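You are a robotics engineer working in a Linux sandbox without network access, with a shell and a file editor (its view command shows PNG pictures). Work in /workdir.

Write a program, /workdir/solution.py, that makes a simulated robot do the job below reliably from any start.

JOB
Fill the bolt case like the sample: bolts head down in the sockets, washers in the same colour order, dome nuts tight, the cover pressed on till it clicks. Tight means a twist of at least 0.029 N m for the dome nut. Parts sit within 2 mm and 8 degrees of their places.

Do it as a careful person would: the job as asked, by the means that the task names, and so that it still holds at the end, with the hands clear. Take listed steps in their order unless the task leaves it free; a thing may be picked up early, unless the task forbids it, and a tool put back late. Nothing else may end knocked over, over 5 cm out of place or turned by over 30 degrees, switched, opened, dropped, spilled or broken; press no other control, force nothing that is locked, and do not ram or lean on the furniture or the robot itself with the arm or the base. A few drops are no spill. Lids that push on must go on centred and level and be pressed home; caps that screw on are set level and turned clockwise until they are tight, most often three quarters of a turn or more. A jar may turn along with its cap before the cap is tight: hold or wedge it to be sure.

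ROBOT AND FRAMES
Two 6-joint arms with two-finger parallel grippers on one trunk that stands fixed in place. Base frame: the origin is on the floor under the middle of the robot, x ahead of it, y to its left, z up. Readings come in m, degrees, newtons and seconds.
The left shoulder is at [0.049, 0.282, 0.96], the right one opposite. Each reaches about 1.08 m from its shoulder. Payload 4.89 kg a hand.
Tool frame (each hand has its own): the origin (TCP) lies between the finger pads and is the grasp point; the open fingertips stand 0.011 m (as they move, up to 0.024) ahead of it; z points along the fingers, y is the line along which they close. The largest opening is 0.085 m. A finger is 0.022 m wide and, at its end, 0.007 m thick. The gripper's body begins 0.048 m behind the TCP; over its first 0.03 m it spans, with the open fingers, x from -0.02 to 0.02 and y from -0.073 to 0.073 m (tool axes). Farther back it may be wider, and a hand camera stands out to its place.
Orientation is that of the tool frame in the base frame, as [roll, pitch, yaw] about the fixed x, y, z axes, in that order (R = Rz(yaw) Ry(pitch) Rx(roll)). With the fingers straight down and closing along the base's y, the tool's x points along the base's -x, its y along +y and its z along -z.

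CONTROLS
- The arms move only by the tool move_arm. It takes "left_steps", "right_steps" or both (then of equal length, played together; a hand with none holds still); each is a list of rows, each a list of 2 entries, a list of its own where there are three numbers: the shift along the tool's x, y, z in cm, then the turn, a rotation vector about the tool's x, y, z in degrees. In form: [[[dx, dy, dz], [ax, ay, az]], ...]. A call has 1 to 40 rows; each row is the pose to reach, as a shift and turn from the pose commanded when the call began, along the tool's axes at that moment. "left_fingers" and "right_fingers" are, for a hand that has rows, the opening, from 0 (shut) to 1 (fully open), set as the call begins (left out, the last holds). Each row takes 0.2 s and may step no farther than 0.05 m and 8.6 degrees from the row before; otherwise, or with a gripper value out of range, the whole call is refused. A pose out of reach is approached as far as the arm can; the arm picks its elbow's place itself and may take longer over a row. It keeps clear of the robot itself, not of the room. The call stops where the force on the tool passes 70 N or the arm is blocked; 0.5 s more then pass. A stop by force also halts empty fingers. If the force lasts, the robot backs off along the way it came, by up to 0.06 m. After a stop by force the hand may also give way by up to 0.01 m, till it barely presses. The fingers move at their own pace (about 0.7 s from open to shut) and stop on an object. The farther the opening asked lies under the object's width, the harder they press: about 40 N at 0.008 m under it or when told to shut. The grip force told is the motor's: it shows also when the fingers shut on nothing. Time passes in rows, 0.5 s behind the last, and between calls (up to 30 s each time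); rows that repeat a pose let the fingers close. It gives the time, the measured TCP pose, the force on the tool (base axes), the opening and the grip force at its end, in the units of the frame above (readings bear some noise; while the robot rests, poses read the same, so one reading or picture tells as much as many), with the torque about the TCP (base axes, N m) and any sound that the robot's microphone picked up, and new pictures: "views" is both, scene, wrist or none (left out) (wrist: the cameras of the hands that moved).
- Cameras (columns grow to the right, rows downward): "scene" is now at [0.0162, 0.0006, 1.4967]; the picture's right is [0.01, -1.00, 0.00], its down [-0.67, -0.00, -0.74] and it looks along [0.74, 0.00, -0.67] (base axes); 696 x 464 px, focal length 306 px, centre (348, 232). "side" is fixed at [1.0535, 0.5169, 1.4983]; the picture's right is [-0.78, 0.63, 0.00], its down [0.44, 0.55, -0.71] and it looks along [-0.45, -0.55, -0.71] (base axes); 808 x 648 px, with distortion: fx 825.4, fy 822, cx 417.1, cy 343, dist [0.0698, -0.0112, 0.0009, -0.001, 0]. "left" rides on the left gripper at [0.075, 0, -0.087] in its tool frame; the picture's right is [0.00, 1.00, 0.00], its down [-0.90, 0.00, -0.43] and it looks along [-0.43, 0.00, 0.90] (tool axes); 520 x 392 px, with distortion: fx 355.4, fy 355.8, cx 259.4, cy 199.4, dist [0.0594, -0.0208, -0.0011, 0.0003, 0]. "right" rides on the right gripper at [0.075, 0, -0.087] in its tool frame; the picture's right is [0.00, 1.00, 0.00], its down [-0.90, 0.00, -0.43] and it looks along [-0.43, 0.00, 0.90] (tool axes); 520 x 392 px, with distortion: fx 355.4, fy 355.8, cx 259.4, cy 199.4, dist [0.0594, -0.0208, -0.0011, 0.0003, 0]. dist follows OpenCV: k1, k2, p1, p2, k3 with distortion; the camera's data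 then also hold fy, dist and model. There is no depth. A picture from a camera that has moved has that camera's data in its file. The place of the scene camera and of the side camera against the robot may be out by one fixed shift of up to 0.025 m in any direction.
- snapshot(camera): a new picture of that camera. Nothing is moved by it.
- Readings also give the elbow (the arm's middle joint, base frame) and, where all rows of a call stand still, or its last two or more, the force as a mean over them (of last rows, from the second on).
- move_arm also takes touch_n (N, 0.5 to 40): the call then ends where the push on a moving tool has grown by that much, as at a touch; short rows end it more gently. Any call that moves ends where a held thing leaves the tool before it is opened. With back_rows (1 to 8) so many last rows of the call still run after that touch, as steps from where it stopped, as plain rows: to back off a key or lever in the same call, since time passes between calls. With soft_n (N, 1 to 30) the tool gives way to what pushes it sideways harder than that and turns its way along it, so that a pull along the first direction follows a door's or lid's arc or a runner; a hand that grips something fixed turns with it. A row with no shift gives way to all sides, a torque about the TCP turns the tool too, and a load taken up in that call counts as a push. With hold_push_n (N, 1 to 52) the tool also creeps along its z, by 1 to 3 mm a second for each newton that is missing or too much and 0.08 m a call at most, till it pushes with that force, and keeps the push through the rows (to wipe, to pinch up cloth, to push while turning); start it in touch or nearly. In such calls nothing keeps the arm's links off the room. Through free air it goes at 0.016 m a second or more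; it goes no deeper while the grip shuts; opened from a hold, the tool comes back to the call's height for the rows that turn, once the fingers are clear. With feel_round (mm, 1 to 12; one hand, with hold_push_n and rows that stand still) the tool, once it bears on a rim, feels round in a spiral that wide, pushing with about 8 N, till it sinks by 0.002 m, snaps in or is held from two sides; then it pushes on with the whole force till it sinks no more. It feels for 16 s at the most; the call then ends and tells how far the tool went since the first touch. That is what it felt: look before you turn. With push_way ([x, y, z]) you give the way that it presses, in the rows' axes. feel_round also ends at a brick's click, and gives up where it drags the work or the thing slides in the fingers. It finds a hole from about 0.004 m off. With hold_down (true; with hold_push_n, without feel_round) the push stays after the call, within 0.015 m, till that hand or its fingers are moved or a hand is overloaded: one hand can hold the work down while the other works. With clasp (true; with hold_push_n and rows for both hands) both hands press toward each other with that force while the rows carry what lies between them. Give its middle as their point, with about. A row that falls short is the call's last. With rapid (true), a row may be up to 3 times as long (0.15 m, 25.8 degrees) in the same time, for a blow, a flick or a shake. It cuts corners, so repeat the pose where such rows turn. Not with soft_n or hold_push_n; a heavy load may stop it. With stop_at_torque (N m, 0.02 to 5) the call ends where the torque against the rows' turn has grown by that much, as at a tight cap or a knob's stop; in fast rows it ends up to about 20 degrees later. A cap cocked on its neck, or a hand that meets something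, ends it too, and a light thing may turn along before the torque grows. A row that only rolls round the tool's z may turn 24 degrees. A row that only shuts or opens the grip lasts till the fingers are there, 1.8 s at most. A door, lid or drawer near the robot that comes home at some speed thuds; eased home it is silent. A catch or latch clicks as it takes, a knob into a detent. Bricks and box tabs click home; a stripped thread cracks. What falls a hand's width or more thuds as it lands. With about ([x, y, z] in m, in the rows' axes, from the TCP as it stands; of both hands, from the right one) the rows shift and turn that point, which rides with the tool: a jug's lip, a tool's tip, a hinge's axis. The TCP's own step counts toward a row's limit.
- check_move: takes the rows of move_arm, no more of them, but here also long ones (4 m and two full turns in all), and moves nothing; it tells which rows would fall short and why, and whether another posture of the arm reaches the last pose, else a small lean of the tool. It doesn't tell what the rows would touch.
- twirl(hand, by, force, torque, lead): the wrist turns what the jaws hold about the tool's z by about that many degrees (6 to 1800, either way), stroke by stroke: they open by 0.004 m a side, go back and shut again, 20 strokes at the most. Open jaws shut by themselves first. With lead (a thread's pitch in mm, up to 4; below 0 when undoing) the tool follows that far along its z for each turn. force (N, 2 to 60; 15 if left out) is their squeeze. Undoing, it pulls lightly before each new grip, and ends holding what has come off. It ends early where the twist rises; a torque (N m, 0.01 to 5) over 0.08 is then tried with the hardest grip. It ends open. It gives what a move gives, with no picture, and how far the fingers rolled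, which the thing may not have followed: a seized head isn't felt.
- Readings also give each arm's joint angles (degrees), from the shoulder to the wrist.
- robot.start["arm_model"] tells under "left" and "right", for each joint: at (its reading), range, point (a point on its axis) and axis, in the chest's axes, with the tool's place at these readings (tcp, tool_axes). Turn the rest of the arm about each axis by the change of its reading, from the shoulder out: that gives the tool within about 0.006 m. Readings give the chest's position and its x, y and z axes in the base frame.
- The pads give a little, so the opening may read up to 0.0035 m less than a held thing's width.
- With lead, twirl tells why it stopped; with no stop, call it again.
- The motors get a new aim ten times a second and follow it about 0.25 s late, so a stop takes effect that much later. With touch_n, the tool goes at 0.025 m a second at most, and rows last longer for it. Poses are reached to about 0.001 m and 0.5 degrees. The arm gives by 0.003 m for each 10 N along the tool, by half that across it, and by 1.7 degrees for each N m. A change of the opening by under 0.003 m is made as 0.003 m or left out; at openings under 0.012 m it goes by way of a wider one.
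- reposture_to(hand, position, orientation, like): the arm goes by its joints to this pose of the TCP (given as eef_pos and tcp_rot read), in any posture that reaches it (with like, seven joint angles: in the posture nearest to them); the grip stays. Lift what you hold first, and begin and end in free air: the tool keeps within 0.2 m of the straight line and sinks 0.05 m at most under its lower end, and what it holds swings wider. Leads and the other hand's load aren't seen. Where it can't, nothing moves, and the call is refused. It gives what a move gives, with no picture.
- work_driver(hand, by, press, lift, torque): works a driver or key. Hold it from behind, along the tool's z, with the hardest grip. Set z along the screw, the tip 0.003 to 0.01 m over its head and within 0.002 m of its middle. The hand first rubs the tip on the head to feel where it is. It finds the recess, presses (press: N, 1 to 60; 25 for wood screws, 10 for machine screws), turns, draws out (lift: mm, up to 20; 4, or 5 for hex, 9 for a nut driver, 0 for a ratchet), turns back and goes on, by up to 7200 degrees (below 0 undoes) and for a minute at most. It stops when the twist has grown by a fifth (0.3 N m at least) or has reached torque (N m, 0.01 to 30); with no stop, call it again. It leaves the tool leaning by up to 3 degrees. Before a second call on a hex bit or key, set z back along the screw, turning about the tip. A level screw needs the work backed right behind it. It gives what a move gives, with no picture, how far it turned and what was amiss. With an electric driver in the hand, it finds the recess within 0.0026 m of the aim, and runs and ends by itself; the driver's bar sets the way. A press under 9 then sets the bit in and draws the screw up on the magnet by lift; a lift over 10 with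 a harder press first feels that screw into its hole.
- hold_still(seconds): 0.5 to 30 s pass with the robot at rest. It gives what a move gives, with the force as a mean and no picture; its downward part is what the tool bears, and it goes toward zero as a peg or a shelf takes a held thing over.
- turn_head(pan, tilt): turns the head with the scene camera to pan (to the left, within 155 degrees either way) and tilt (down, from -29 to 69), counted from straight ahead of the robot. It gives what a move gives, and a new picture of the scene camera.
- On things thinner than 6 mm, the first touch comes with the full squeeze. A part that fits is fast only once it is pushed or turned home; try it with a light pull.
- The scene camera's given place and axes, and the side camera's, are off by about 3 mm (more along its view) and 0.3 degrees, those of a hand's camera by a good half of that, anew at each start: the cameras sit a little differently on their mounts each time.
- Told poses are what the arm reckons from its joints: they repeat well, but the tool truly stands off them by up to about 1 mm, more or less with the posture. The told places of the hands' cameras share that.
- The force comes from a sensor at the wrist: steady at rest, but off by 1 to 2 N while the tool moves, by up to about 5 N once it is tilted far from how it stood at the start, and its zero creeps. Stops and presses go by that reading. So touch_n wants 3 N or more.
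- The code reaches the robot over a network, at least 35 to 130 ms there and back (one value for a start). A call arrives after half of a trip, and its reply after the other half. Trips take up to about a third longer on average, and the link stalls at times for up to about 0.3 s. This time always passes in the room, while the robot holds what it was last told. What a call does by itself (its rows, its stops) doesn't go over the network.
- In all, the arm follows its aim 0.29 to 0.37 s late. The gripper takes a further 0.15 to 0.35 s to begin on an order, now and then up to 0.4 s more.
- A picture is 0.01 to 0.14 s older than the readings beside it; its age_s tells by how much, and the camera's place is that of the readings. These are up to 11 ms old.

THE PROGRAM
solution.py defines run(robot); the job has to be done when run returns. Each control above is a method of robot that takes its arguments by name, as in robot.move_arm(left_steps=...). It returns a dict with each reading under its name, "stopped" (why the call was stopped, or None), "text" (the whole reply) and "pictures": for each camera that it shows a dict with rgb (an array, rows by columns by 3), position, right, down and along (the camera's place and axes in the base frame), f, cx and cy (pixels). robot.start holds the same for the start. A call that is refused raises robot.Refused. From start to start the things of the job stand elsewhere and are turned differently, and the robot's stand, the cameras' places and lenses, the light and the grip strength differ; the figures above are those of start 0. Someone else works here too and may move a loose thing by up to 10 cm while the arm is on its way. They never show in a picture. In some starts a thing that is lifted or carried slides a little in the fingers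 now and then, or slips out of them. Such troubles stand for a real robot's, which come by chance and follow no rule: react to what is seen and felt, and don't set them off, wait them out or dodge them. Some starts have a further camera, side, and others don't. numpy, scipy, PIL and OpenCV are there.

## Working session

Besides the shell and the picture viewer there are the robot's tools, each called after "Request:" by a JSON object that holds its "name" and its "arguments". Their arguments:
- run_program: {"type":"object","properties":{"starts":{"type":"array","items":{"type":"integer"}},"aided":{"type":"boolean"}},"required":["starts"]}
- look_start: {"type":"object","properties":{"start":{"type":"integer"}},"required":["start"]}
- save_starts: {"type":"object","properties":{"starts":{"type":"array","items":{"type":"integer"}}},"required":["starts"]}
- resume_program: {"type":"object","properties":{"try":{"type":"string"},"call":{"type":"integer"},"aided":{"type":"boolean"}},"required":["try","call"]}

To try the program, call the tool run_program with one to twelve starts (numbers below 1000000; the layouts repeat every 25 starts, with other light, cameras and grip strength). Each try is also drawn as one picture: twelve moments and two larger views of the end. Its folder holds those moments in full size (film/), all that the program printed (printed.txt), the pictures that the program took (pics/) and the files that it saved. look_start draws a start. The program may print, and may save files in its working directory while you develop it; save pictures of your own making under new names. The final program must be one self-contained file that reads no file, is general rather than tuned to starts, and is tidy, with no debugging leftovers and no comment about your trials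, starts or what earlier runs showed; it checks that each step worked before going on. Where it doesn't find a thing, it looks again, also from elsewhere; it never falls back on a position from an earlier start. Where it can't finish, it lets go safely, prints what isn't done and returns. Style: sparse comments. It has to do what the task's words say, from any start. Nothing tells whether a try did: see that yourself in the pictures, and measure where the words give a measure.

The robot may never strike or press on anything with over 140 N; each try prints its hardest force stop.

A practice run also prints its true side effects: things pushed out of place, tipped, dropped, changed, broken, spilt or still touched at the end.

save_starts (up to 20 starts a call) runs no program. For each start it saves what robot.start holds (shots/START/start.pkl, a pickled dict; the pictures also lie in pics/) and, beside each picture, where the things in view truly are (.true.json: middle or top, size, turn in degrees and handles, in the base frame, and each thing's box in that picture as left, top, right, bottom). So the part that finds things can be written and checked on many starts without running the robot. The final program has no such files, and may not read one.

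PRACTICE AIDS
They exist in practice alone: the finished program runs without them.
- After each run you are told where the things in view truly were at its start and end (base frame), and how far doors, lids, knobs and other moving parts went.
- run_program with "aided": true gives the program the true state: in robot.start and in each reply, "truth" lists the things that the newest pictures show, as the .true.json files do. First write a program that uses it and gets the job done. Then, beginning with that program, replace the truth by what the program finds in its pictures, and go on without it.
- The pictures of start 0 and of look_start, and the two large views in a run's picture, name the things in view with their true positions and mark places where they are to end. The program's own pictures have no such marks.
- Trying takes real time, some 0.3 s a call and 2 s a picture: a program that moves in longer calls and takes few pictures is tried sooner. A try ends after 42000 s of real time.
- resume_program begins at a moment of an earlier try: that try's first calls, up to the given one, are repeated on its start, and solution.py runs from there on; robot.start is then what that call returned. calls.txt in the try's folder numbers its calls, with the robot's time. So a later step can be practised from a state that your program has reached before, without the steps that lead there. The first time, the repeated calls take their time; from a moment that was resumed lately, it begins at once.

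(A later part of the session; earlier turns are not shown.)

View /workdir/v/a.png

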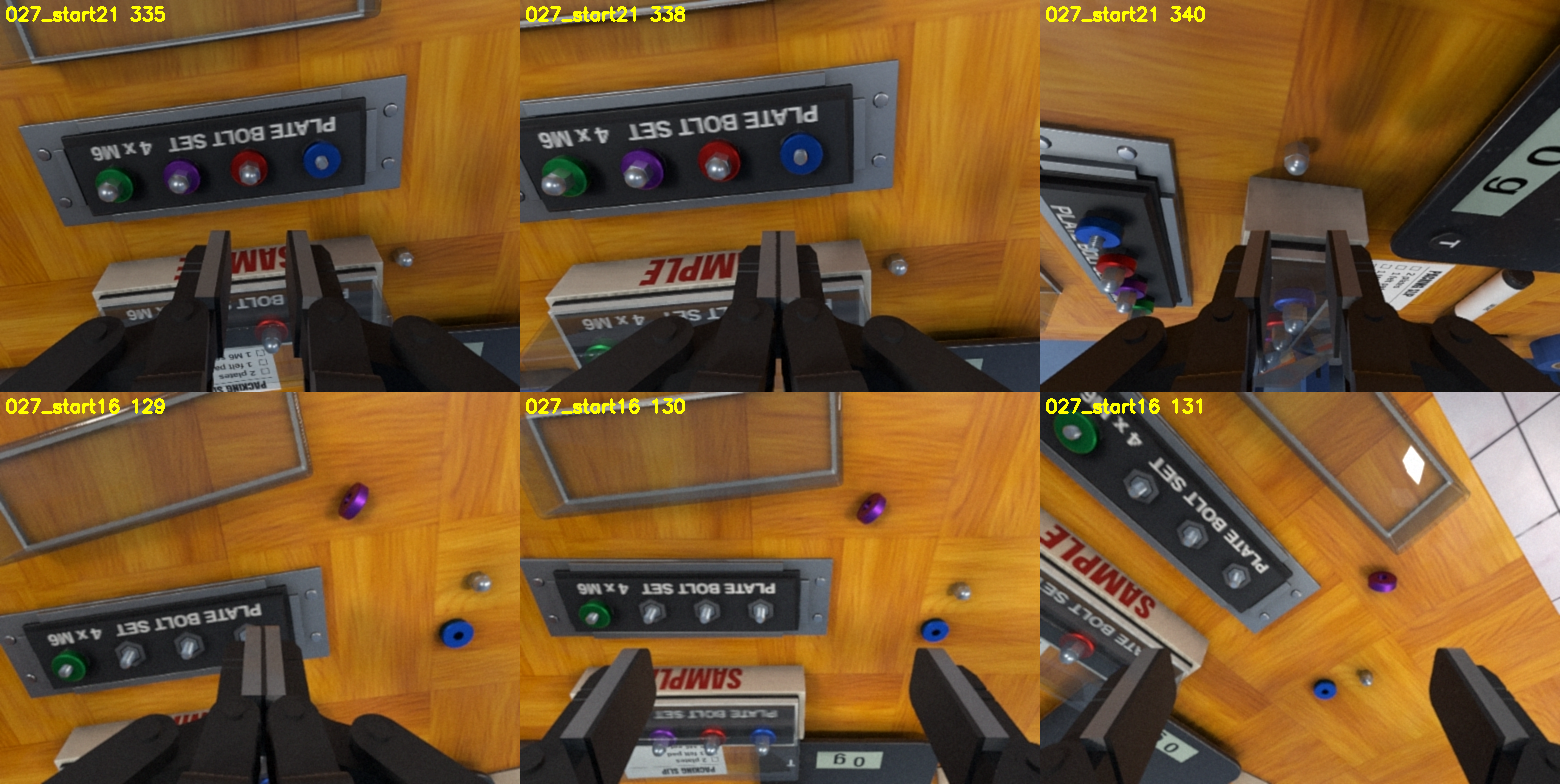

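```bash
cd /workdir; ls; wc -l src/*.py; cat src/a_base.py
```

```text
__pycache__
ba0.py
ba1.py
corr0_left.pkl
corr0_right.pkl
dev.py
exp.py
exp1.py
exp2.py
exp3.py
exp4.py
exp_old.py
harness.py
lib0.py
mk.sh
mkresume.py
mont.py
pics
runs
shots
solution.py
src
src_018
src_023
src_026
src_027
st.py
start0
state.py
state_1_207.py
summ.py
t1.py
t10.py
t11.py
t12.py
t2.py
t3.py
t4.py
t5.py
t6.py
t7.py
t8.py
t9.py
v
vis0.py
z0.py
z1.py
z2.py
z3.py
z4.py
  251 src/a_base.py
  182 src/b_vision.py
  292 src/c_survey.py
  131 src/d_plan.py
  197 src/e_job.py
  419 src/f_work.py
 1472 total
"""Fills the bolt case like the sample: bolts, washers, dome nuts, cover."""
import itertools
from dataclasses import dataclass, replace
from functools import cache, partial

import cv2
import numpy as np
from scipy.ndimage import gaussian_filter1d
from scipy.spatial.transform import Rotation

MM = 0.001
UP = np.array([0.0, 0.0, 1.0])

# The robot
CAMERA_AT = np.array([0.075, 0.0, -0.087])
CAMERA_AXES = Rotation.from_euler("xyz", [-25.5, 0, 90], degrees=True).as_matrix()
FULL_OPENING, PAD_HALF = 0.085, 11 * MM
TOOL_LENGTH, WRIST_SIDE, WRIST_AHEAD = 0.2423, 0.1337, 0.1
STRETCH_LIMIT = 0.809
GIVE_PER_NEWTON = 0.3 * MM


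class Trouble(Exception):
    """The job can't go on."""


class Mishap(Trouble):
    """A step went wrong, but may be tried again."""


def turn(axis, degrees):
    return Rotation.from_euler(axis, degrees, degrees=True).as_matrix()


def tool_axes(yaw, lean=0.0):
    """Fingers down; a positive lean points them away from the camera's side."""
    return turn("z", yaw) @ turn("y", -lean) @ np.diag([-1.0, 1.0, -1.0])


def wrap(angle, period):
    return (angle + period / 2) % period - period / 2


def rotvec(matrix):
    return Rotation.from_matrix(matrix).as_rotvec(degrees=True)


def rotmat(vector):
    return Rotation.from_rotvec(vector, degrees=True).as_matrix()


def yaw_of(axes):
    return np.degrees(np.arctan2(-axes[0, 1], axes[1, 1]))


def between(start, end, step):
    """Evenly spaced poses up to end; the yaw never passes behind the wrist."""
    (p0, a0), (p1, a1) = start, end
    yaw0, yaw1 = yaw_of(a0), yaw_of(a1)
    tilt = rotvec(turn("z", -yaw1) @ a1 @ a0.T @ turn("z", yaw0))
    angle = np.hypot(yaw1 - yaw0, np.linalg.norm(tilt))
    count = int(np.ceil(max(1, np.linalg.norm(p1 - p0) / step, angle / 7.5)))
    return [(p0 + (p1 - p0) * t, turn("z", yaw0 + (yaw1 - yaw0) * t) @ rotmat(tilt * t) @ turn("z", -yaw0) @ a0)
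            for t in np.arange(1, count + 1) / count]


def tip_depth(opening):
    """How far the fingertips stand ahead of the TCP."""
    return np.sqrt(0.0575**2 - (opening / 2 - 0.0055) ** 2) - 0.0329


def rectangle(x0, x1, y0, y1, z):
    return np.array([[x0, y0, z], [x1, y0, z], [x1, y1, z], [x0, y1, z]])


def finger_sections(opening):
    """Cross-sections of each finger in the tool frame, from the tip back to the gripper's body."""
    tip, gap = tip_depth(opening), opening / 2
    sections = [(0, 11, gap, gap + 7.5 * MM), (15, 11, gap, gap + 13 * MM), (37, 14, gap, gap + 21 * MM),
                (50, 20, gap, gap + 33 * MM), (88, 20, 0, 0.07)]
    return [[rectangle(-x * MM, x * MM, sign * y0, sign * y1, tip - h * MM) for h, x, y0, y1 in sections]
            for sign in (-1, 1)]


class View:
    """A hand camera's picture, with the means to map between it and the room."""

    def __init__(self, picture, tcp, opening, mount):
        u, _, vt = np.linalg.svd(np.array([picture["right"], picture["down"], picture["along"]]).T)
        self.told_axes = u @ vt
        self.tool = self.told_axes @ CAMERA_AXES.T
        self.tcp, self.opening = np.array(tcp), opening
        self.rgb = np.asarray(picture["rgb"])
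        self.focal = np.array([picture["f"], picture.get("fy", picture["f"])])
        self.centre = np.array([picture["cx"], picture["cy"]])
        self.dist = np.array(picture.get("dist", np.zeros(5)), float)
        self.set_mount(mount)

    def set_mount(self, mount):
        self.mount = mount
        self.at = self.tcp + self.tool @ (CAMERA_AT + mount[:3])
        self.axes = self.told_axes @ Rotation.from_rotvec(mount[3:6]).as_matrix()

    def project(self, points):
        q = (points - self.at) @ self.axes
        depth = np.maximum(q[..., 2], MM)
        x, y = q[..., 0] / depth, q[..., 1] / depth
        k1, k2, p1, p2, k3 = self.dist
        r = np.minimum(x * x + y * y, 1.5)
        gain = 1 + r * (k1 + r * (k2 + r * k3))
        u = x * gain + 2 * p1 * x * y + p2 * (r + 2 * x * x)
        v = y * gain + p1 * (r + 2 * y * y) + 2 * p2 * x * y
        return np.stack([u, v], -1) * self.focal + self.centre

    def cast(self, points, z):
        """Where the lines of sight through the points meet the level z."""
        ray = points - self.at
        return self.at[:2] + ray[..., :2] * ((z - self.at[2]) / ray[..., 2:])

    def clear_of_fingers(self, margin):
        hidden = np.zeros(self.rgb.shape[:2], np.uint8)
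        for sections in finger_sections(self.opening):
            for pair in zip(sections[:3], sections[1:4]):
                uv = self.project(self.tcp + np.vstack(pair) @ self.tool.T)
                cv2.fillConvexPoly(hidden, cv2.convexHull(np.round(uv).astype(np.int32)), 1)
        return 1 - cv2.dilate(hidden, np.ones((2 * margin + 1,) * 2, np.uint8))

    def sample(self, points, margin=3):
        """The colours at a grid of points, and which of them the picture shows."""
        uv = self.project(points).astype(np.float32)
        rgb = cv2.remap(self.rgb, uv, None, cv2.INTER_CUBIC, borderMode=cv2.BORDER_REPLICATE)
        return rgb, cv2.remap(self.clear_of_fingers(margin), uv, None, cv2.INTER_NEAREST) > 0


class Arm:
    def __init__(self, robot, side):
        self.robot, self.side = robot, side
        self.sign = 1 if side == "left" else -1
        start = robot.start
        self.base = np.array(start["chest position"]) + start["arm_model"][side]["point"][0]
        self.mount, self.wood, self.table, self.sounds = np.zeros(6), None, None, []
        self.read(start)
        self.aim, self.aim_axes = self.tcp, self.axes

    def read(self, reply):
        self.reply = reply
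        self.tcp = np.array(reply[self.side + "_eef_pos"], float)
        self.axes = turn("xyz", reply[self.side + "_tcp_rot"])
        self.opening, self.squeeze = reply[self.side + "_opening"], reply[self.side + "_finger_force"]
        self.stopped = reply.get("stopped")
        self.sounds += [str(reply["heard"])] if reply.get("heard") else []
        self.force = np.array(reply[self.side + "_wrist_force"], float)  # DEV

    def posture(self, tcp, axes):
        """The distance from shoulder to wrist, and the arm's heading, for a pose."""
        wrist = tcp - TOOL_LENGTH * axes[:, 2] - self.base
        heading = np.arctan2(wrist[1], wrist[0]) + self.sign * np.arcsin(WRIST_SIDE / np.hypot(*wrist[:2]))
        side = np.array([-np.sin(heading), np.cos(heading), 0.0])
        ahead = np.cross(axes[:, 2], side)
        wrist = wrist - WRIST_AHEAD * ahead / np.linalg.norm(ahead)
        return np.linalg.norm(wrist - side * (wrist @ side)), np.degrees(heading)

    def reaches(self, tcp, axes):
        return self.posture(tcp, axes)[0] <= STRETCH_LIMIT

    def stay(self):
        return self.aim, self.aim_axes

    def follow(self, poses, opening=None, loaded=False, **options):
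        """Plays the poses as rows and keeps track of the commanded pose; a loaded arm stands off it."""
        rows = [[(self.aim_axes.T @ (p - self.aim) * 100).tolist(), rotvec(self.aim_axes.T @ axes).tolist()]
                for p, axes in poses]
        options[self.side + "_steps"] = rows
        if opening is not None:
            options[self.side + "_fingers"] = float(np.clip(opening / FULL_OPENING, 0, 1))
        self.read(self.robot.move_arm(**options))
        aim, axes = poses[-1]
        miss, twist = self.tcp - aim, rotvec(self.axes @ axes.T)
        arrived = not self.stopped and np.linalg.norm(miss) < 2 * MM and np.linalg.norm(twist) < 1
        share = 0.0 if loaded and not self.stopped else 0.3 if arrived else 1.0
        self.aim, self.aim_axes = aim + share * miss, rotmat(share * twist) @ axes

    def move(self, tcp, axes=None, opening=None, step=0.03, rest=0, **options):
        end = (np.array(tcp, float), self.aim_axes if axes is None else axes)
        self.follow(between(self.stay(), end, step) + [end] * rest, opening, **options)

    def set_fingers(self, opening, **options):
        self.follow([self.stay()] * 5, opening, **options)

    def release(self, opening, **options):
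        """Opens the fingers; freed of its load, the tool shows where it is commanded to be."""
        self.set_fingers(opening, **options)
        self.aim, self.aim_axes = self.tcp, self.axes

    def settle(self, tcp, axes):
        """The joints stick a little: comes down to the pose anew till the fingertips are truly there."""
        for _ in range(4):
            self.move(tcp, axes, step=0.012, rest=1)
            if np.linalg.norm((self.tcp - tcp + 0.02 * (self.axes - axes)[:, 2])[:2]) < 0.35 * MM:
                return
            self.move(tcp + UP * 6 * MM, axes)
        self.move(tcp, axes, rest=1)

    def touch_down(self, depth):
        """Sinks slowly; tells whether something was met."""
        self.move(self.aim - UP * depth, step=max(1 * MM, depth / 38), touch_n=3.5)
        return bool(self.stopped)

    def bear_down(self, force, rows=5):
        """Pushes straight down; the commanded pose then lies under the tool by the arm's give."""
        self.follow([self.stay()] * rows, hold_push_n=force, push_way=(self.aim_axes.T @ -UP).tolist())
        dbg("   press", force, self.tcp * 1000, self.force, self.stopped)  # DEV
        self.aim = self.tcp - UP * force * GIVE_PER_NEWTON

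    def within_reach(self, tcp, axes):
        """The pose, leaned outward about the fingertips as far as is needed to reach it."""
        tips = tcp + axes[:, 2] * 0.02
        across = np.cross(tips - self.base, UP)
        for lean in range(0, 40, 2):
            leaned = rotmat(lean * across / np.linalg.norm(across)) @ axes
            if self.reaches(tips - leaned[:, 2] * 0.02, leaned):
                return tips - leaned[:, 2] * 0.02, leaned
        raise Trouble(f"the {self.side} arm can't reach {np.round(tcp, 2)}")

    def travel(self, tcp, axes, height, opening=None, **options):
        """Up to the height, across, and down to the pose."""
        start, end = self.stay(), (np.array(tcp, float), axes)
        corners = [self.within_reach(p + UP * max(height - p[2], 0), a) for p, a in (start, end)]
        poses = []
        for a, b in itertools.pairwise([start, *corners, end]):
            if np.linalg.norm(a[0] - b[0]) > MM or np.linalg.norm(rotvec(a[1] @ b[1].T)) > 0.5:
                poses += between(a, b, 0.035) + [b]
        poses += [end]
        while True:
            near = itertools.takewhile(lambda p: np.linalg.norm(rotvec(p[1] @ self.aim_axes.T)) < 160, poses[:40])
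            count = len(list(near))
            if count == len(poses):
                self.follow(poses, opening, **options)
            else:
                self.follow(poses[:count], opening)
            poses = poses[count:]
            if self.stopped:
                raise Mishap(f"the {self.side} arm {self.stopped}")
            if not poses:
                return

    def on_table(self, at):
        return np.array([at[0], at[1], self.table])

    def view(self):
        return View(self.reply["pictures"][self.side], self.tcp, self.opening, self.mount)
```

```bash
cd /workdir; cat src/b_vision.py
```

```text
# The things; heights are over the table
SOCKET_YS = 38 * MM * np.array([-1.5, -0.5, 0.5, 1.5])
COLLAR_TOP = 17 * MM
HEAD_HEIGHT, BOLT_HEIGHT, WASHER_HEIGHT, NUT_HEX = 4 * MM, 16 * MM, 6 * MM, 7.4 * MM
BOLT_TIP, NUT_HEIGHT, NUT_CORNERS, THREAD_PITCH = BOLT_HEIGHT - HEAD_HEIGHT, 12 * MM, 11.55 * MM, 1 * MM
COVER_HALF, COVER_HEIGHT, COVER_SEAT = np.array([25 * MM, 84 * MM]), 34 * MM, 7 * MM
SAMPLE_BEHIND, SAMPLE_WASHERS = 95 * MM, 50 * MM
GAP_STEP = 0.1 * MM


def ring(radius, z, count=24):
    """A level polygon; a hexagon's flats face x."""
    angles = (np.arange(count) + 0.5) * 2 * np.pi / count
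    return np.stack([radius * np.cos(angles), radius * np.sin(angles), np.full(count, z)], -1)


def hexagon(flats, z):
    return ring(flats / np.sqrt(3), z, 6)


def hex_faces(flats, z0, z1):
    low, high = hexagon(flats, z0), hexagon(flats, z1)
    return [np.array([low[k - 1], low[k], high[k], high[k - 1]]) for k in range(6)]


def shank(z0, z1):
    return [np.vstack([ring(3 * MM, z0), ring(3 * MM, z1 - 0.8 * MM), ring(2.2 * MM, z1)]), ring(2.2 * MM, z1)]


def dome(radius, z):
    return np.vstack([ring(radius * np.cos(a), z + radius * np.sin(a)) for a in np.linspace(0, 1.5, 7)])


def cover_rim(z0, z1, width=2.2 * MM):
    (x, y), w = COVER_HALF, width
    bars = [(-x, w - x, -y, y), (x - w, x, -y, y), (-x, x, -y, w - y), (-x, x, y - w, y)]
    return [np.vstack([rectangle(*bar, z0), rectangle(*bar, z1)]) for bar in bars]


@dataclass
class Shape:
    """Convex patches, each of one unknown colour: walls, drawn far to near, then tops in their order."""
    walls: list
    tops: list
    level: float


def laid_down(shape, foot, tilt, middle, height):
    """A hexagonal part on its side, its top toward x; its axis is middle from its foot and this high at the origin."""
    patches = shape.walls + shape.tops + [hexagon(10 * MM, 0)] + foot
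    return Shape([(patch - UP * middle) @ turn("y", tilt).T + UP * height for patch in patches], [], 5 * MM)


BOLT = Shape(hex_faces(10 * MM, 0, HEAD_HEIGHT),
             [hexagon(10 * MM, HEAD_HEIGHT)] + shank(HEAD_HEIGHT, BOLT_HEIGHT), 6 * MM)
NUT = Shape(hex_faces(10 * MM, 0, NUT_HEX), [hexagon(10 * MM, NUT_HEX), dome(4.6 * MM, NUT_HEX)], NUT_HEX)
LYING_BOLT = laid_down(BOLT, [], 100, 5 * MM, 4.75 * MM)
LYING_NUT = laid_down(NUT, [ring(3 * MM, -0.1 * MM)], 90, 3.7 * MM, 5 * MM)
WASHER = Shape([np.vstack([ring(10 * MM, 0, 48), ring(10 * MM, WASHER_HEIGHT - 0.6 * MM, 48)])],
               [ring(9.7 * MM, WASHER_HEIGHT, 48), ring(3.25 * MM, WASHER_HEIGHT)], WASHER_HEIGHT)
SOCKET = Shape([], [hexagon(flats * MM, 0) @ turn("z", 30) for flats in (17.2, 11.1)], 0.0)
COVER = Shape(cover_rim(0, 3 * MM), cover_rim(3 * MM, 3 * MM), 1.5 * MM)
BOLT_IN_SOCKET = Shape([], SOCKET.tops + [hexagon(10 * MM, 0) @ turn("z", 30)] + shank(0, BOLT_TIP), 4 * MM)
WASHER_ON_BOLT = Shape(WASHER.walls, WASHER.tops[:1] + shank(WASHER_HEIGHT, BOLT_TIP), WASHER_HEIGHT)


def blur(image, sigma):
    return cv2.GaussianBlur(image, (0, 0), sigma)


def high_pass(image, seen, sigma):
    weight = seen.astype(np.float32)
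    return (image - blur(image * weight, sigma) / (blur(weight, sigma) + 1e-3)) * weight


def erode(mask, radius):
    return cv2.erode(mask.astype(np.uint8), np.ones((2 * int(radius) + 1,) * 2, np.uint8)) > 0


def colour_features(rgb):
    """Blueness, greenness and a damped brightness: light and shade count for little."""
    rgb = rgb.astype(np.float32)
    red, green, blue = np.moveaxis(rgb, -1, 0)
    total = red + green + blue + 40
    return np.stack([(blue - red) / total, (green - red) / total, 0.25 * np.log(total)], -1)


def level_grid(centre, half, res, z):
    nx, ny = (np.ceil(np.broadcast_to(half, 2) / res)).astype(int)
    xs, ys = centre[0] + res * np.arange(-nx, nx + 1), centre[1] + res * np.arange(-ny, ny + 1)
    return np.stack(np.broadcast_arrays(xs[:, None], ys[None, :], z), -1)


def fill(size, corners):
    """The convex hull of (row, column) points, with soft edges."""
    fine = np.zeros((size[0] * 3, size[1] * 3), np.uint8)
    hull = cv2.convexHull(np.round((corners[:, ::-1] * 3 + 1) * 16).astype(np.int32))
    cv2.fillConvexPoly(fine, hull, 255, cv2.LINE_8, 4)
    return cv2.resize(fine, (size[1], size[0]), interpolation=cv2.INTER_AREA).astype(np.float32) / 255


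def peak_offset(before, at, after):
    curve = before + after - 2 * at
    return float(np.clip(0.5 * (before - after) / curve, -1, 1)) if curve < 0 else 0.0


@dataclass
class Fit:
    at: np.ndarray
    yaw: float
    energy: float
    share: float


def patch_masks(view, shape, at, yaw, size, res):
    def placed(patch):
        return at + patch @ turn("z", yaw).T

    walls = sorted(map(placed, shape.walls), key=lambda p: -np.linalg.norm(p.mean(0) - view.at))
    masks = []
    for patch in walls + [placed(top) for top in shape.tops]:
        mask = fill(size, (view.cast(patch, at[2] + shape.level) - at[:2]) / res + np.array(size) // 2)
        masks = [m * (1 - mask) for m in masks] + [mask]
    return [m for m in masks if m.sum() > 4]


def fit_shape(view, shape, at, span, yaws=(0.0,), res=0.2 * MM):
    """Where, within span of at, the shape's patches best explain the edges in the picture."""
    at = np.array(at, float)
    z = at[2] + shape.level
    pixel = np.linalg.norm(at - view.at) / view.focal[0]
    sharp, wide = max(0.75 * pixel / res, 0.6), max(2.5 * pixel / res, 2.0)
    points = np.vstack(shape.walls + shape.tops)
    outline = np.vstack([view.cast(at + points @ turn("z", yaw).T, z) for yaw in yaws]) - at[:2]
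    half = np.ceil(np.abs(outline).max(0) / res + 2 * wide).astype(int)
    size, reach = tuple(2 * half + 1), int(np.ceil(span / res)) + 1
    rgb, seen = view.sample(level_grid(at, (half + reach - 0.5) * res, res, z))
    bands = [high_pass(feature, seen, wide) for feature in cv2.split(colour_features(rgb))]
    scores = []
    for yaw in yaws:
        masks = [blur(m, sharp) for m in patch_masks(view, shape, at, yaw, size, res)]
        basis = np.array([(m - blur(m, wide)).ravel() for m in masks])
        gram = basis @ basis.T
        basis = np.linalg.solve(np.linalg.cholesky(gram + np.eye(len(gram)) * 0.004 * gram.trace()), basis)
        scores.append(sum(cv2.matchTemplate(band, b.reshape(size).astype(np.float32), cv2.TM_CCORR) ** 2
                          for b in basis for band in bands))
    scores = np.array(scores)
    inner = scores[:, 1:-1, 1:-1]
    k, i, j = np.array(np.unravel_index(inner.argmax(), inner.shape)) + [0, 1, 1]
    shift = np.array([i + peak_offset(*scores[k, i - 1:i + 2, j]), j + peak_offset(*scores[k, i, j - 1:j + 2])])
    yaw = float(yaws[k])
    if 0 < k < len(yaws) - 1:
        yaw += peak_offset(*inner[k - 1:k + 2].max((1, 2))) * (yaws[1] - yaws[0])
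    support = blur(sum(patch_masks(view, shape, at, yaw, size, res)), wide) > 0.08
    total = sum((band[i:i + size[0], j:j + size[1]][support] ** 2).sum() for band in bands)
    energy = float(scores[k, i, j])
    return Fit(at + np.append((shift - reach) * res, 0), yaw, energy * res**2 / pixel, energy / (total + 1e-9))


def locate(view, shape, at, span, symmetry=0, yaw=0.0):
    """A coarse fit, then a fine one; with the angle after which the shape repeats, its yaw is sought too."""
    yaws = np.arange(0.0, symmetry, 10 if symmetry <= 60 else 15) if symmetry else (yaw,)
    fit = fit_shape(view, shape, at, span, yaws, 0.4 * MM)
    return fit_shape(view, shape, fit.at, 1.0 * MM, fit.yaw + np.arange(-10.0, 11, 5) if symmetry else yaws)


def edges_in_gap(view, foot):
    """How strong the edges are on a line between the pads, across a held part's foot."""
    strip = level_grid(foot * [1, 0, 0], (22 * MM, 1.2 * MM), GAP_STEP, foot[2])
    features = colour_features(view.sample(view.tcp + strip @ view.tool.T)[0]).mean(1)
    slope = np.gradient(gaussian_filter1d(features, 2, axis=0), axis=0)
    return np.minimum(np.sqrt(np.linalg.norm(slope, axis=1)), 0.15)


def slide(before, after):
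    """How far the edges in the gap have shifted."""
    reach = int(6 * MM / GAP_STEP)
    before, after = (edges - gaussian_filter1d(edges, 20) for edges in (before, after))
    match = np.correlate(after, before[reach:-reach])
    dbg("   match", match[reach - 3:reach + 4].max() / match.max(), match.max() / (before[reach:-reach] ** 2).sum())  # DEV
    return 0.0 if match[reach - 3:reach + 4].max() > 0.8 * match.max() else (match.argmax() - reach) * GAP_STEP
```

```bash
cd /workdir; cat src/c_survey.py; cat src/d_plan.py
```

```text
def table_height(views, centre):
    """The level at which two pictures agree best."""
    levels, agreement = np.arange(0.6, 0.93, 3 * MM), []
    for z in levels:
        samples = [view.sample(level_grid(centre, (0.14, 0.2), 2 * MM, z), 12) for view in views]
        both = samples[0][1] & samples[1][1]
        a, b = (high_pass(colour_features(rgb)[..., 0], both, 3) for rgb, _ in samples)
        agreement.append((a * b).sum() / np.sqrt((a * a).sum() * (b * b).sum() + 1e-9))
    return float(levels[np.argmax(agreement)])


def table_colour(view, tray):
    """The usual colour of the table top round the tray."""
    grid = level_grid(tray[:2] - [0.05, 0], (0.09, 0.22), 2 * MM, tray[2])
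    rgb, seen = view.sample(grid, 12)
    beside = (np.abs(grid[..., :2] - tray[:2]) > [0.04, 0.115]).any(-1)
    return np.median(colour_features(rgb)[seen & beside][:, :2], axis=0)


def calibrate(views, centre, z, wood):
    """The camera's place on its mount, by making the table's grain agree between pictures."""
    state = np.append(views[0].mount, z)
    prior = np.diag(1 / np.array([2, 2, 2, 4, 4, 4, 0.1]) ** 2) / MM**2
    for res in np.array([2, 2, 1.2, 1.2, 0.7, 0.7, 0.45, 0.45]) * MM:
        grid = level_grid(centre, 0.085, res, state[6])
        grains, masks, moves = [], [], []
        for view in views:
            rgb, seen = view.sample(grid, 12)
            features = colour_features(rgb)
            plain = np.linalg.norm(blur(features, 1)[..., :2] - wood, axis=-1) < 0.22
            mask = erode(seen, 2) & erode(plain, 3 * MM / res + 1)
            grain = high_pass(blur(features[..., 2], 1.2), mask, 4)
            grains.append(grain / np.sqrt(blur(grain**2, 8) + 1e-5))
            masks.append(erode(mask, 3))
        grains, masks = np.array(grains), np.array(masks)
        mean = (grains * masks).sum(0) / np.maximum(masks.sum(0), 1)
        slope = np.stack(np.gradient(mean, res), -1)
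        used = masks.sum(0) >= 3
        points, slope, weight = grid[used], slope[used], masks[:, used].astype(float)
        for view in views:
            at, axes, columns = view.at, view.axes, []
            for nudge in np.eye(7) * 1e-5:
                view.set_mount(state[:6] + nudge[:6])
                rays = (points + UP * nudge[6] - view.at) @ view.axes @ axes.T
                view.set_mount(state[:6])
                columns.append(((view.cast(at + rays, state[6]) - points[:, :2]) * slope).sum(1) / 1e-5)
            moves.append(np.stack(columns, -1))
        moves, error = np.array(moves), grains[:, used] - mean[used]
        moves -= (moves * weight[..., None]).sum(0) / weight.sum(0)[:, None]
        weight /= 1 + error**2
        weight *= len(views) / ((weight * (slope**2).sum(1)).sum() * (0.1 * MM) ** 2)
        moves, error, weight = moves.reshape(-1, 7), error.ravel(), weight.ravel()
        pull = prior @ (state - np.append(np.zeros(6), z)) + moves.T @ (weight * error)
        state = state - np.linalg.solve(prior + moves.T @ (moves * weight[:, None]), pull)
        for view in views:
            view.set_mount(state[:6])
    mismatch = np.average(error**2, weights=weight > 0)
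    return state[:6], mismatch


@dataclass
class Block:
    """An upright box or, with no corners, a cylinder; at is the middle of its foot."""
    at: np.ndarray
    yaw: float
    half: np.ndarray
    height: float
    rounding: float = 0.0

    def distance(self, points):
        local = (points - self.at) @ turn("z", self.yaw)
        side = np.linalg.norm(np.maximum(np.abs(local[..., :2]) - self.half, 0), axis=-1) - self.rounding
        return np.hypot(np.maximum(side, 0), np.maximum(local[..., 2] - self.height, 0))

    def hides(self, view, points, margin):
        x, y = self.half + self.rounding + margin
        corners = np.vstack([rectangle(-x, x, -y, y, 0), rectangle(-x, x, -y, y, self.height)])
        outline = view.cast(self.at + corners @ turn("z", self.yaw).T, points[0, 2])
        hull = cv2.convexHull((outline / MM).astype(np.float32))
        return np.array([cv2.pointPolygonTest(hull, tuple(p[:2] / MM), False) >= 0 for p in points])


def best_row(score, grid, yaws):
    """The place and yaw at which four spots, spaced like the sockets, score best together."""
    res = grid[1, 0, 0] - grid[0, 0, 0]
    best = (-np.inf, None, 0.0)
    for yaw in yaws:
        steps = [turn("z", yaw)[:2, 1] * y / res for y in SOCKET_YS]
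        spots = np.array([cv2.warpAffine(score, np.float32([[1, 0, -dy], [0, 1, -dx]]), score.shape[::-1])
                          for dx, dy in steps])
        total = (spots.mean(0) + spots.min(0)) / 2
        if total.max() > best[0]:
            best = (total.max(), grid.reshape(-1, 3)[total.argmax()], float(yaw))
    return best


def annulus(inner, outer, size, res):
    radius = np.linalg.norm(level_grid((0, 0), size, res, 0.0), axis=-1)
    return ((radius >= inner) & (radius <= outer)).astype(np.float32)


def find_tray(view, z):
    """The middle of the row of light collars on the dark tray, and its yaw."""
    res = 0.8 * MM
    grid = level_grid(view.at[:2] + [0.19, 0], (0.22, 0.3), res, z + COLLAR_TOP)
    rgb, seen = view.sample(grid)
    features = colour_features(rgb)
    collar = blur(annulus(5.8 * MM, 9 * MM, 10.5 * MM, res), 1)
    padded = np.pad(features[..., 2], len(collar) // 2, mode="edge")
    score = cv2.matchTemplate(padded, collar, cv2.TM_CCOEFF_NORMED)
    grey = np.linalg.norm(blur(features[..., :2], 6), axis=-1) < 0.2
    quality, at, yaw = best_row(blur(score * grey * erode(seen, 10), 1), grid, np.arange(-30, 30.1, 1))
    if quality < 0.3:
        return None
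    return fit_tray(view, at - UP * COLLAR_TOP, yaw)


def fit_tray(view, at, yaw, span=3 * MM):
    """The tray's place and yaw from its four collars; their spacing gives the distance."""
    for _ in range(2):
        along = turn("z", yaw)[:, 1]
        fits = [locate(view, SOCKET, at + along * y + UP * COLLAR_TOP, span, yaw=yaw) for y in SOCKET_YS]
        if min(fit.share for fit in fits) < 0.4:
            return None
        spots = np.array([fit.at for fit in fits])
        along = SOCKET_YS @ spots / (SOCKET_YS @ SOCKET_YS)
        at = view.at + (spots.mean(0) - view.at) / np.linalg.norm(along) - UP * COLLAR_TOP
        yaw = np.degrees(np.arctan2(-along[0], along[1]))
    return at, yaw


def hue(rgb):
    red, green, blue = np.asarray(rgb, float)
    return np.degrees(np.arctan2(np.sqrt(3) * (green - blue), 2 * red - green - blue))


def ring_colour(view, centre, radii):
    rgb, seen = view.sample(centre + np.array([ring(r, 0) for r in radii]))
    return rgb[seen].astype(float)


def washer_hue(view, at):
    colours = ring_colour(view, at + UP * WASHER_HEIGHT, (6.5 * MM, 8 * MM))
    return hue(np.median(colours, axis=0)) if len(colours) else np.nan


def read_sample(view, expected, yaw):
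    """The sample's place and the hues of its washers, in the order of the sockets."""
    res = 0.6 * MM
    grid = level_grid(expected, (0.05, 0.13), res, expected[2] + SAMPLE_WASHERS)
    rgb, seen = view.sample(grid)
    chroma = blur(colour_features(rgb)[..., :2], 1)
    inside, outside = annulus(6.5 * MM, 9 * MM, 16 * MM, res), annulus(12 * MM, 15 * MM, 16 * MM, res)
    inside, outside = (cv2.filter2D(chroma, -1, kernel / kernel.sum()) for kernel in (inside, outside))
    score = (np.linalg.norm(inside - outside, axis=-1) - np.linalg.norm(outside, axis=-1) / 2) * erode(seen, 5)
    quality, at, yaw = best_row(score, grid, yaw + np.arange(-6, 6.1, 2))
    hues = []
    for y in SOCKET_YS:
        colours = ring_colour(view, at + turn("z", yaw)[:, 1] * y, (7 * MM, 8 * MM, 9 * MM))
        if quality < 0.03 or len(colours) < 30:
            return None
        vivid = np.ptp(colours, axis=1)
        hues.append(hue(np.median(colours[vivid >= np.median(vivid)], axis=0)))
    return at - UP * SAMPLE_WASHERS, hues


def strangeness(view, grid, wood):
    """How far each place's colour is from the table's, and where the picture shows it."""
    rgb, seen = view.sample(grid, 10)
    return np.linalg.norm(colour_features(rgb)[..., :2] - wood, axis=-1), seen


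def bare_share(view, at, radius, wood):
    """How much of a square on the table is seen to be bare."""
    odd, seen = strangeness(view, level_grid(at, radius, 1 * MM, at[2]), wood)
    return np.mean(seen & (odd < 0.2))


def disc(radius):
    return cv2.getStructuringElement(cv2.MORPH_ELLIPSE, (2 * int(radius) + 1,) * 2)


def find_cover(view, centre, half, z, wood, fixtures):
    """The rim of the clear cover: a thin line all round a rectangle."""
    res = 1.2 * MM
    grid = level_grid(centre, half, res, z + COVER.level)
    odd, seen = strangeness(view, grid, wood)
    for block in fixtures:
        seen &= block.distance(grid) > 2 * MM
    line = cv2.morphologyEx(blur(odd, 0.6), cv2.MORPH_TOPHAT, disc(3))
    line = blur(np.minimum(line, 0.2) * erode(seen, 1), 0.8)
    x, y = COVER_HALF - 1.1 * MM
    sides = [np.linspace([s * x, -y], [s * x, y], 30) for s in (-1, 1)]
    sides += [np.linspace([-x, s * y], [x, s * y], 12) for s in (-1, 1)]
    pad = int(0.09 / res)
    padded, (rows, cols) = np.pad(line, pad), line.shape
    best = (0.0, None, 0.0)
    for yaw in np.arange(-90, 90, 1.5):
        means = [sum(padded[i:i + rows, j:j + cols] for i, j in pad + np.round(
            side @ turn("z", yaw)[:2, :2].T / res).astype(int)) / len(side) for side in sides]
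        total = np.prod(means, axis=0) ** 0.25
        if total.max() > best[0]:
            best = (total.max(), grid.reshape(-1, 3)[total.argmax()] - UP * COVER.level, yaw)
    if best[0] < 0.05:
        return None
    return fit_cover(view, best[1], best[2])


def fit_cover(view, at, yaw):
    fit = fit_shape(view, COVER, at, 6 * MM, yaw + np.arange(-2, 2.1, 0.5), 0.45 * MM)
    return Part("cover", fit.at, fit.yaw, fit.share)


@dataclass(eq=False)
class Part:
    kind: str
    at: np.ndarray
    yaw: float
    share: float
    hue: float = 0.0
    boltness: float = 0.0
    lying: bool = False

    @property
    def form(self):
        return "lying " + self.kind if self.lying else self.kind

    def block(self):
        if self.kind == "cover":
            return Block(self.at, self.yaw, COVER_HALF, COVER_HEIGHT)
        if self.lying:
            return Block(self.at + turn("z", self.yaw)[:, 0] * 3 * MM, self.yaw, np.array([8, 6]) * MM, 11 * MM)
        radius, height = (10 * MM, WASHER_HEIGHT) if self.kind == "washer" else (6 * MM, BOLT_HEIGHT)
        return Block(self.at, 0.0, np.zeros(2), height, radius)


SHAPES = {"bolt": BOLT, "nut": NUT, "washer": WASHER, "lying bolt": LYING_BOLT, "lying nut": LYING_NUT}
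SYMMETRY = {"bolt": 60, "nut": 60, "washer": 0, "cover": 180, "lying bolt": 360, "lying nut": 360}
# How much of the edges a shape has to explain: to be found from afar, and to be confirmed from close by
FOUND_SHARE = {"bolt": 0.52, "nut": 0.52, "washer": 0.4, "cover": 0.55}
CLOSE_SHARE = {"bolt": 0.4, "nut": 0.33, "washer": 0.22, "cover": 0.38}


def identify_washer(view, at, span):
    fit = locate(view, WASHER, at, span)
    return Part("washer", fit.at, 0.0, fit.share, hue=washer_hue(view, fit.at))


def identify_hex(view, at, span, may_lie):
    """The bolt or nut, standing or lying, that fits best near at."""
    parts = []
    for kind, lying in itertools.product(("bolt", "nut"), {False, may_lie}):
        part = Part(kind, at, 0.0, 0.0, lying=lying)
        fit = locate(view, SHAPES[part.form], at, span + 3 * MM * lying, SYMMETRY[part.form])
        parts.append(replace(part, at=fit.at, yaw=fit.yaw, share=fit.share - 0.03 * lying))
    bolt, nut = (max((part for part in parts if part.kind == kind), key=lambda part: part.share)
                 for kind in ("bolt", "nut"))
    return replace(bolt if bolt.share > nut.share else nut, boltness=bolt.share - nut.share)


def find_parts(view, centre, half, z, wood, fixtures, may_lie):
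    """The bolts, nuts and washers that are free on the table."""
    res = 1.0 * MM
    grid = level_grid(centre, np.add(half, 0.025), res, z + 6 * MM)
    odd, seen = strangeness(view, grid, wood)
    odd = blur(odd * seen, 1)
    raised = odd - cv2.morphologyEx(odd, cv2.MORPH_OPEN, disc(14))
    blobs = blur(cv2.morphologyEx(cv2.morphologyEx(raised, cv2.MORPH_CLOSE, disc(4)), cv2.MORPH_OPEN, disc(2)), 3)
    around = annulus(15 * MM, 18 * MM, 18 * MM, res)
    bare = cv2.filter2D(((odd < 0.25) & seen).astype(np.float32), -1, around / around.sum())
    peaks = (blobs == cv2.dilate(blobs, disc(10))) & (blobs > 0.1) & (bare > 0.5) & erode(seen, 9)
    peaks &= (np.abs(grid[..., :2] - centre[:2]) <= half).all(-1)
    spots, parts = grid[peaks], []
    for block in fixtures:
        spots = spots[~block.hides(view, spots, 0.0)] if len(spots) else spots
    for spot in spots:
        colour = np.median(ring_colour(view, spot, (3 * MM, 4.5 * MM, 6 * MM)), axis=0)
        odd_hue = abs(wrap(hue(colour) - hue(wood_rgb(wood)), 360)) > 18
        if odd_hue and np.ptp(colour) > 0.45 * colour.max():
            part = identify_washer(view, spot - UP * 6 * MM, 4 * MM)
        else:
            part = identify_hex(view, spot - UP * 6 * MM, 4 * MM, may_lie)
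        dbg("      blob", part)  # DEV
        if part.share > FOUND_SHARE[part.kind] and all(np.linalg.norm(part.at - other.at) > 8 * MM for other in parts):
            parts.append(part)
    return parts


def wood_rgb(wood):
    return np.array([0.0, wood[1], wood[0]])


@dataclass(frozen=True)
class Grip:
    """How a part is taken; heights are those of the fingertips' edge over its foot."""
    width: float
    wide: float
    lowest: float
    highest: float
    period: float


GRIPS = {"bolt": Grip(6 * MM, 20 * MM, 5.5 * MM, 11 * MM, 15),
         "washer": Grip(20 * MM, 30 * MM, 1.2 * MM, 3.6 * MM, 15),
         "nut": Grip(10 * MM, 20 * MM, 1.5 * MM, 4.8 * MM, 60),
         "cover": Grip(50 * MM, 66 * MM, 16 * MM, 22 * MM, 180),
         "lying bolt": Grip(11.5 * MM, 26 * MM, 1.5 * MM, 3.9 * MM, 15),
         "lying nut": Grip(11.5 * MM, 22 * MM, 1.5 * MM, 3.9 * MM, 15)}
LOOK_RISE = 40 * MM
LEANS = (0, 5, 10, 15, 20, 25, 30)
STROKE = 120


@dataclass(frozen=True)
class Way:
    """How the hand leans, and how far from the pads' middle the part sits."""
    lean: float
    aside: float

    def edge_height(self, grip):
        sine = np.sin(np.radians(self.lean))
        return grip.lowest + PAD_HALF * abs(sine) - self.aside * sine

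    def pose(self, grip, at, yaw):
        axes = tool_axes(yaw, self.lean)
        return at + UP * self.edge_height(grip) - axes @ [self.aside, 0, tip_depth(grip.width)], axes


def ways_to_hold(form, awkward):
    """The usual ways; with awkward, also those that only serve to get a part out of a corner."""
    if form == "cover":
        return [Way(lean, 0.0) for lean in LEANS]
    ways = [Way(lean, min(lean * 0.4, 5) * MM) for lean in LEANS]
    if awkward:
        ways += [Way(lean, aside * MM) for lean in (0, 10, -10, 20, -20, 27, 35, -30, -40) for aside in (0, 7.5, -7.5)]
    return [way for way in ways if way.edge_height(GRIPS[form]) <= GRIPS[form].highest]


@cache
def hand_points(opening):
    """Points on the outside of the fingers, the gripper's body, its camera and the wrist, in the tool frame."""
    lumps = [pair for sections in finger_sections(opening) for pair in itertools.pairwise(sections)]
    lumps.append([rectangle(0.045, 0.1, -0.03, 0.03, z) for z in (-0.068, -0.12)])
    lumps.append([rectangle(-0.038, 0.038, -0.038, 0.038, z) for z in (-0.062, -0.1)])
    lumps.append([rectangle(-0.05, 0.05, -0.05, 0.05, z) for z in (-0.14, -0.3)])
    points = []
    for low, high in lumps:
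        for corners in np.linspace(low, high, 4):
            points += [np.linspace(corners[k - 1], corners[k], 4, endpoint=False) for k in range(4)]
    return np.vstack(points)


def pose_costs(arm, grip, way, at, yaws, blocks, rise=LOOK_RISE):
    """For each yaw, how awkward it is to hold a part there; infinite where it can't be done."""
    near = [block for block in blocks if block.distance(at) < 0.08 + 0.3 * abs(np.sin(np.radians(way.lean)))]
    costs = []
    for yaw in yaws:
        tcp, axes = way.pose(grip, at, yaw)
        stretch, heading = arm.posture(tcp + UP * rise, axes)
        roll = abs(yaw - heading)
        if stretch > STRETCH_LIMIT or roll > 160 or abs(yaw) > 172:
            costs.append(np.inf)
            continue
        points = tcp + hand_points(grip.wide) @ axes.T + UP * np.array([0, rise / 2])[:, None, None]
        room = min([block.distance(points).min() for block in near], default=1.0)
        tight = max(0, 1 - room / (9 * MM))
        costs.append(np.inf if room < 1.5 * MM else roll / 15 + max(roll - 135, 0) + 30 * tight**2)
    return np.array(costs)


@dataclass
class Plan:
    cost: float
    arm: Arm = None
    way: Way = None
    pick_yaw: float = 0.0
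    place_yaw: float = 0.0

    def __bool__(self):
        return bool(np.isfinite(self.cost))


def plan_carry(arms, part, goal, goal_yaw, blocks, awkward=False, screw=False):
    """The best way to take a part and set it down at the goal, turned to goal_yaw if given."""
    grip = GRIPS[part.form]
    picks = wrap(part.yaw + 90, grip.period) + np.arange(-180, 181, grip.period)
    places = np.arange(-180.0, 181, 15) + (0 if goal_yaw is None else wrap(goal_yaw, 15))
    apart = places[None, :] - picks[:, None]
    pairing = np.abs(apart) / 60
    if goal_yaw is not None:
        pairing[np.abs(wrap(part.yaw + apart - goal_yaw, SYMMETRY[part.form])) > 1] = np.inf
    if part.lying:
        pairing += (np.abs(wrap(picks - part.yaw, 180)) / 9 + np.abs(wrap(picks - part.yaw, 90)) / 2)[:, None]
    best = Plan(np.inf)
    for way, arm in itertools.product(ways_to_hold(part.form, awkward), arms):
        effort = abs(way.lean) + 3 * max(abs(way.lean) - 20, 0) + (5 if abs(way.aside) > 5 * MM else 0)
        if effort >= best.cost:
            continue
        costs = pose_costs(arm, grip, way, part.at, picks, blocks)[:, None] + pairing + effort
        if costs.min() >= best.cost:
            continue
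        costs = costs + pose_costs(arm, grip, way, goal, places, blocks)
        if screw:
            strokes, span = pose_costs(arm, grip, way, goal, places, blocks, 4 * MM), STROKE // 15
            costs = costs + [strokes[j - span:j + 1].max() if j >= span else np.inf for j in range(len(places))]
        i, j = np.unravel_index(costs.argmin(), costs.shape)
        if costs[i, j] < best.cost:
            best = Plan(costs[i, j], arm, way, picks[i], places[j])
    return best


# By kind: the way a lying part is taken, and the lean at which it then stands nearly upright
STANDING_UP = {"bolt": (Way(-55, 1.2 * MM), Way(25, 0.0)), "nut": (Way(-55, -11.9 * MM), Way(15, 0.0))}


def plan_standing_up(arms, part, blocks):
    yaw = wrap(part.yaw, 360)
    plans = [Plan(sum(pose_costs(arm, GRIPS[part.form], way, part.at, [yaw], blocks)[0]
                      for way in STANDING_UP[part.kind]), arm, STANDING_UP[part.kind][0], yaw, yaw) for arm in arms]
    best = min(plans, key=lambda plan: plan.cost)
    return best if best.cost < 20 else Plan(np.inf)
```

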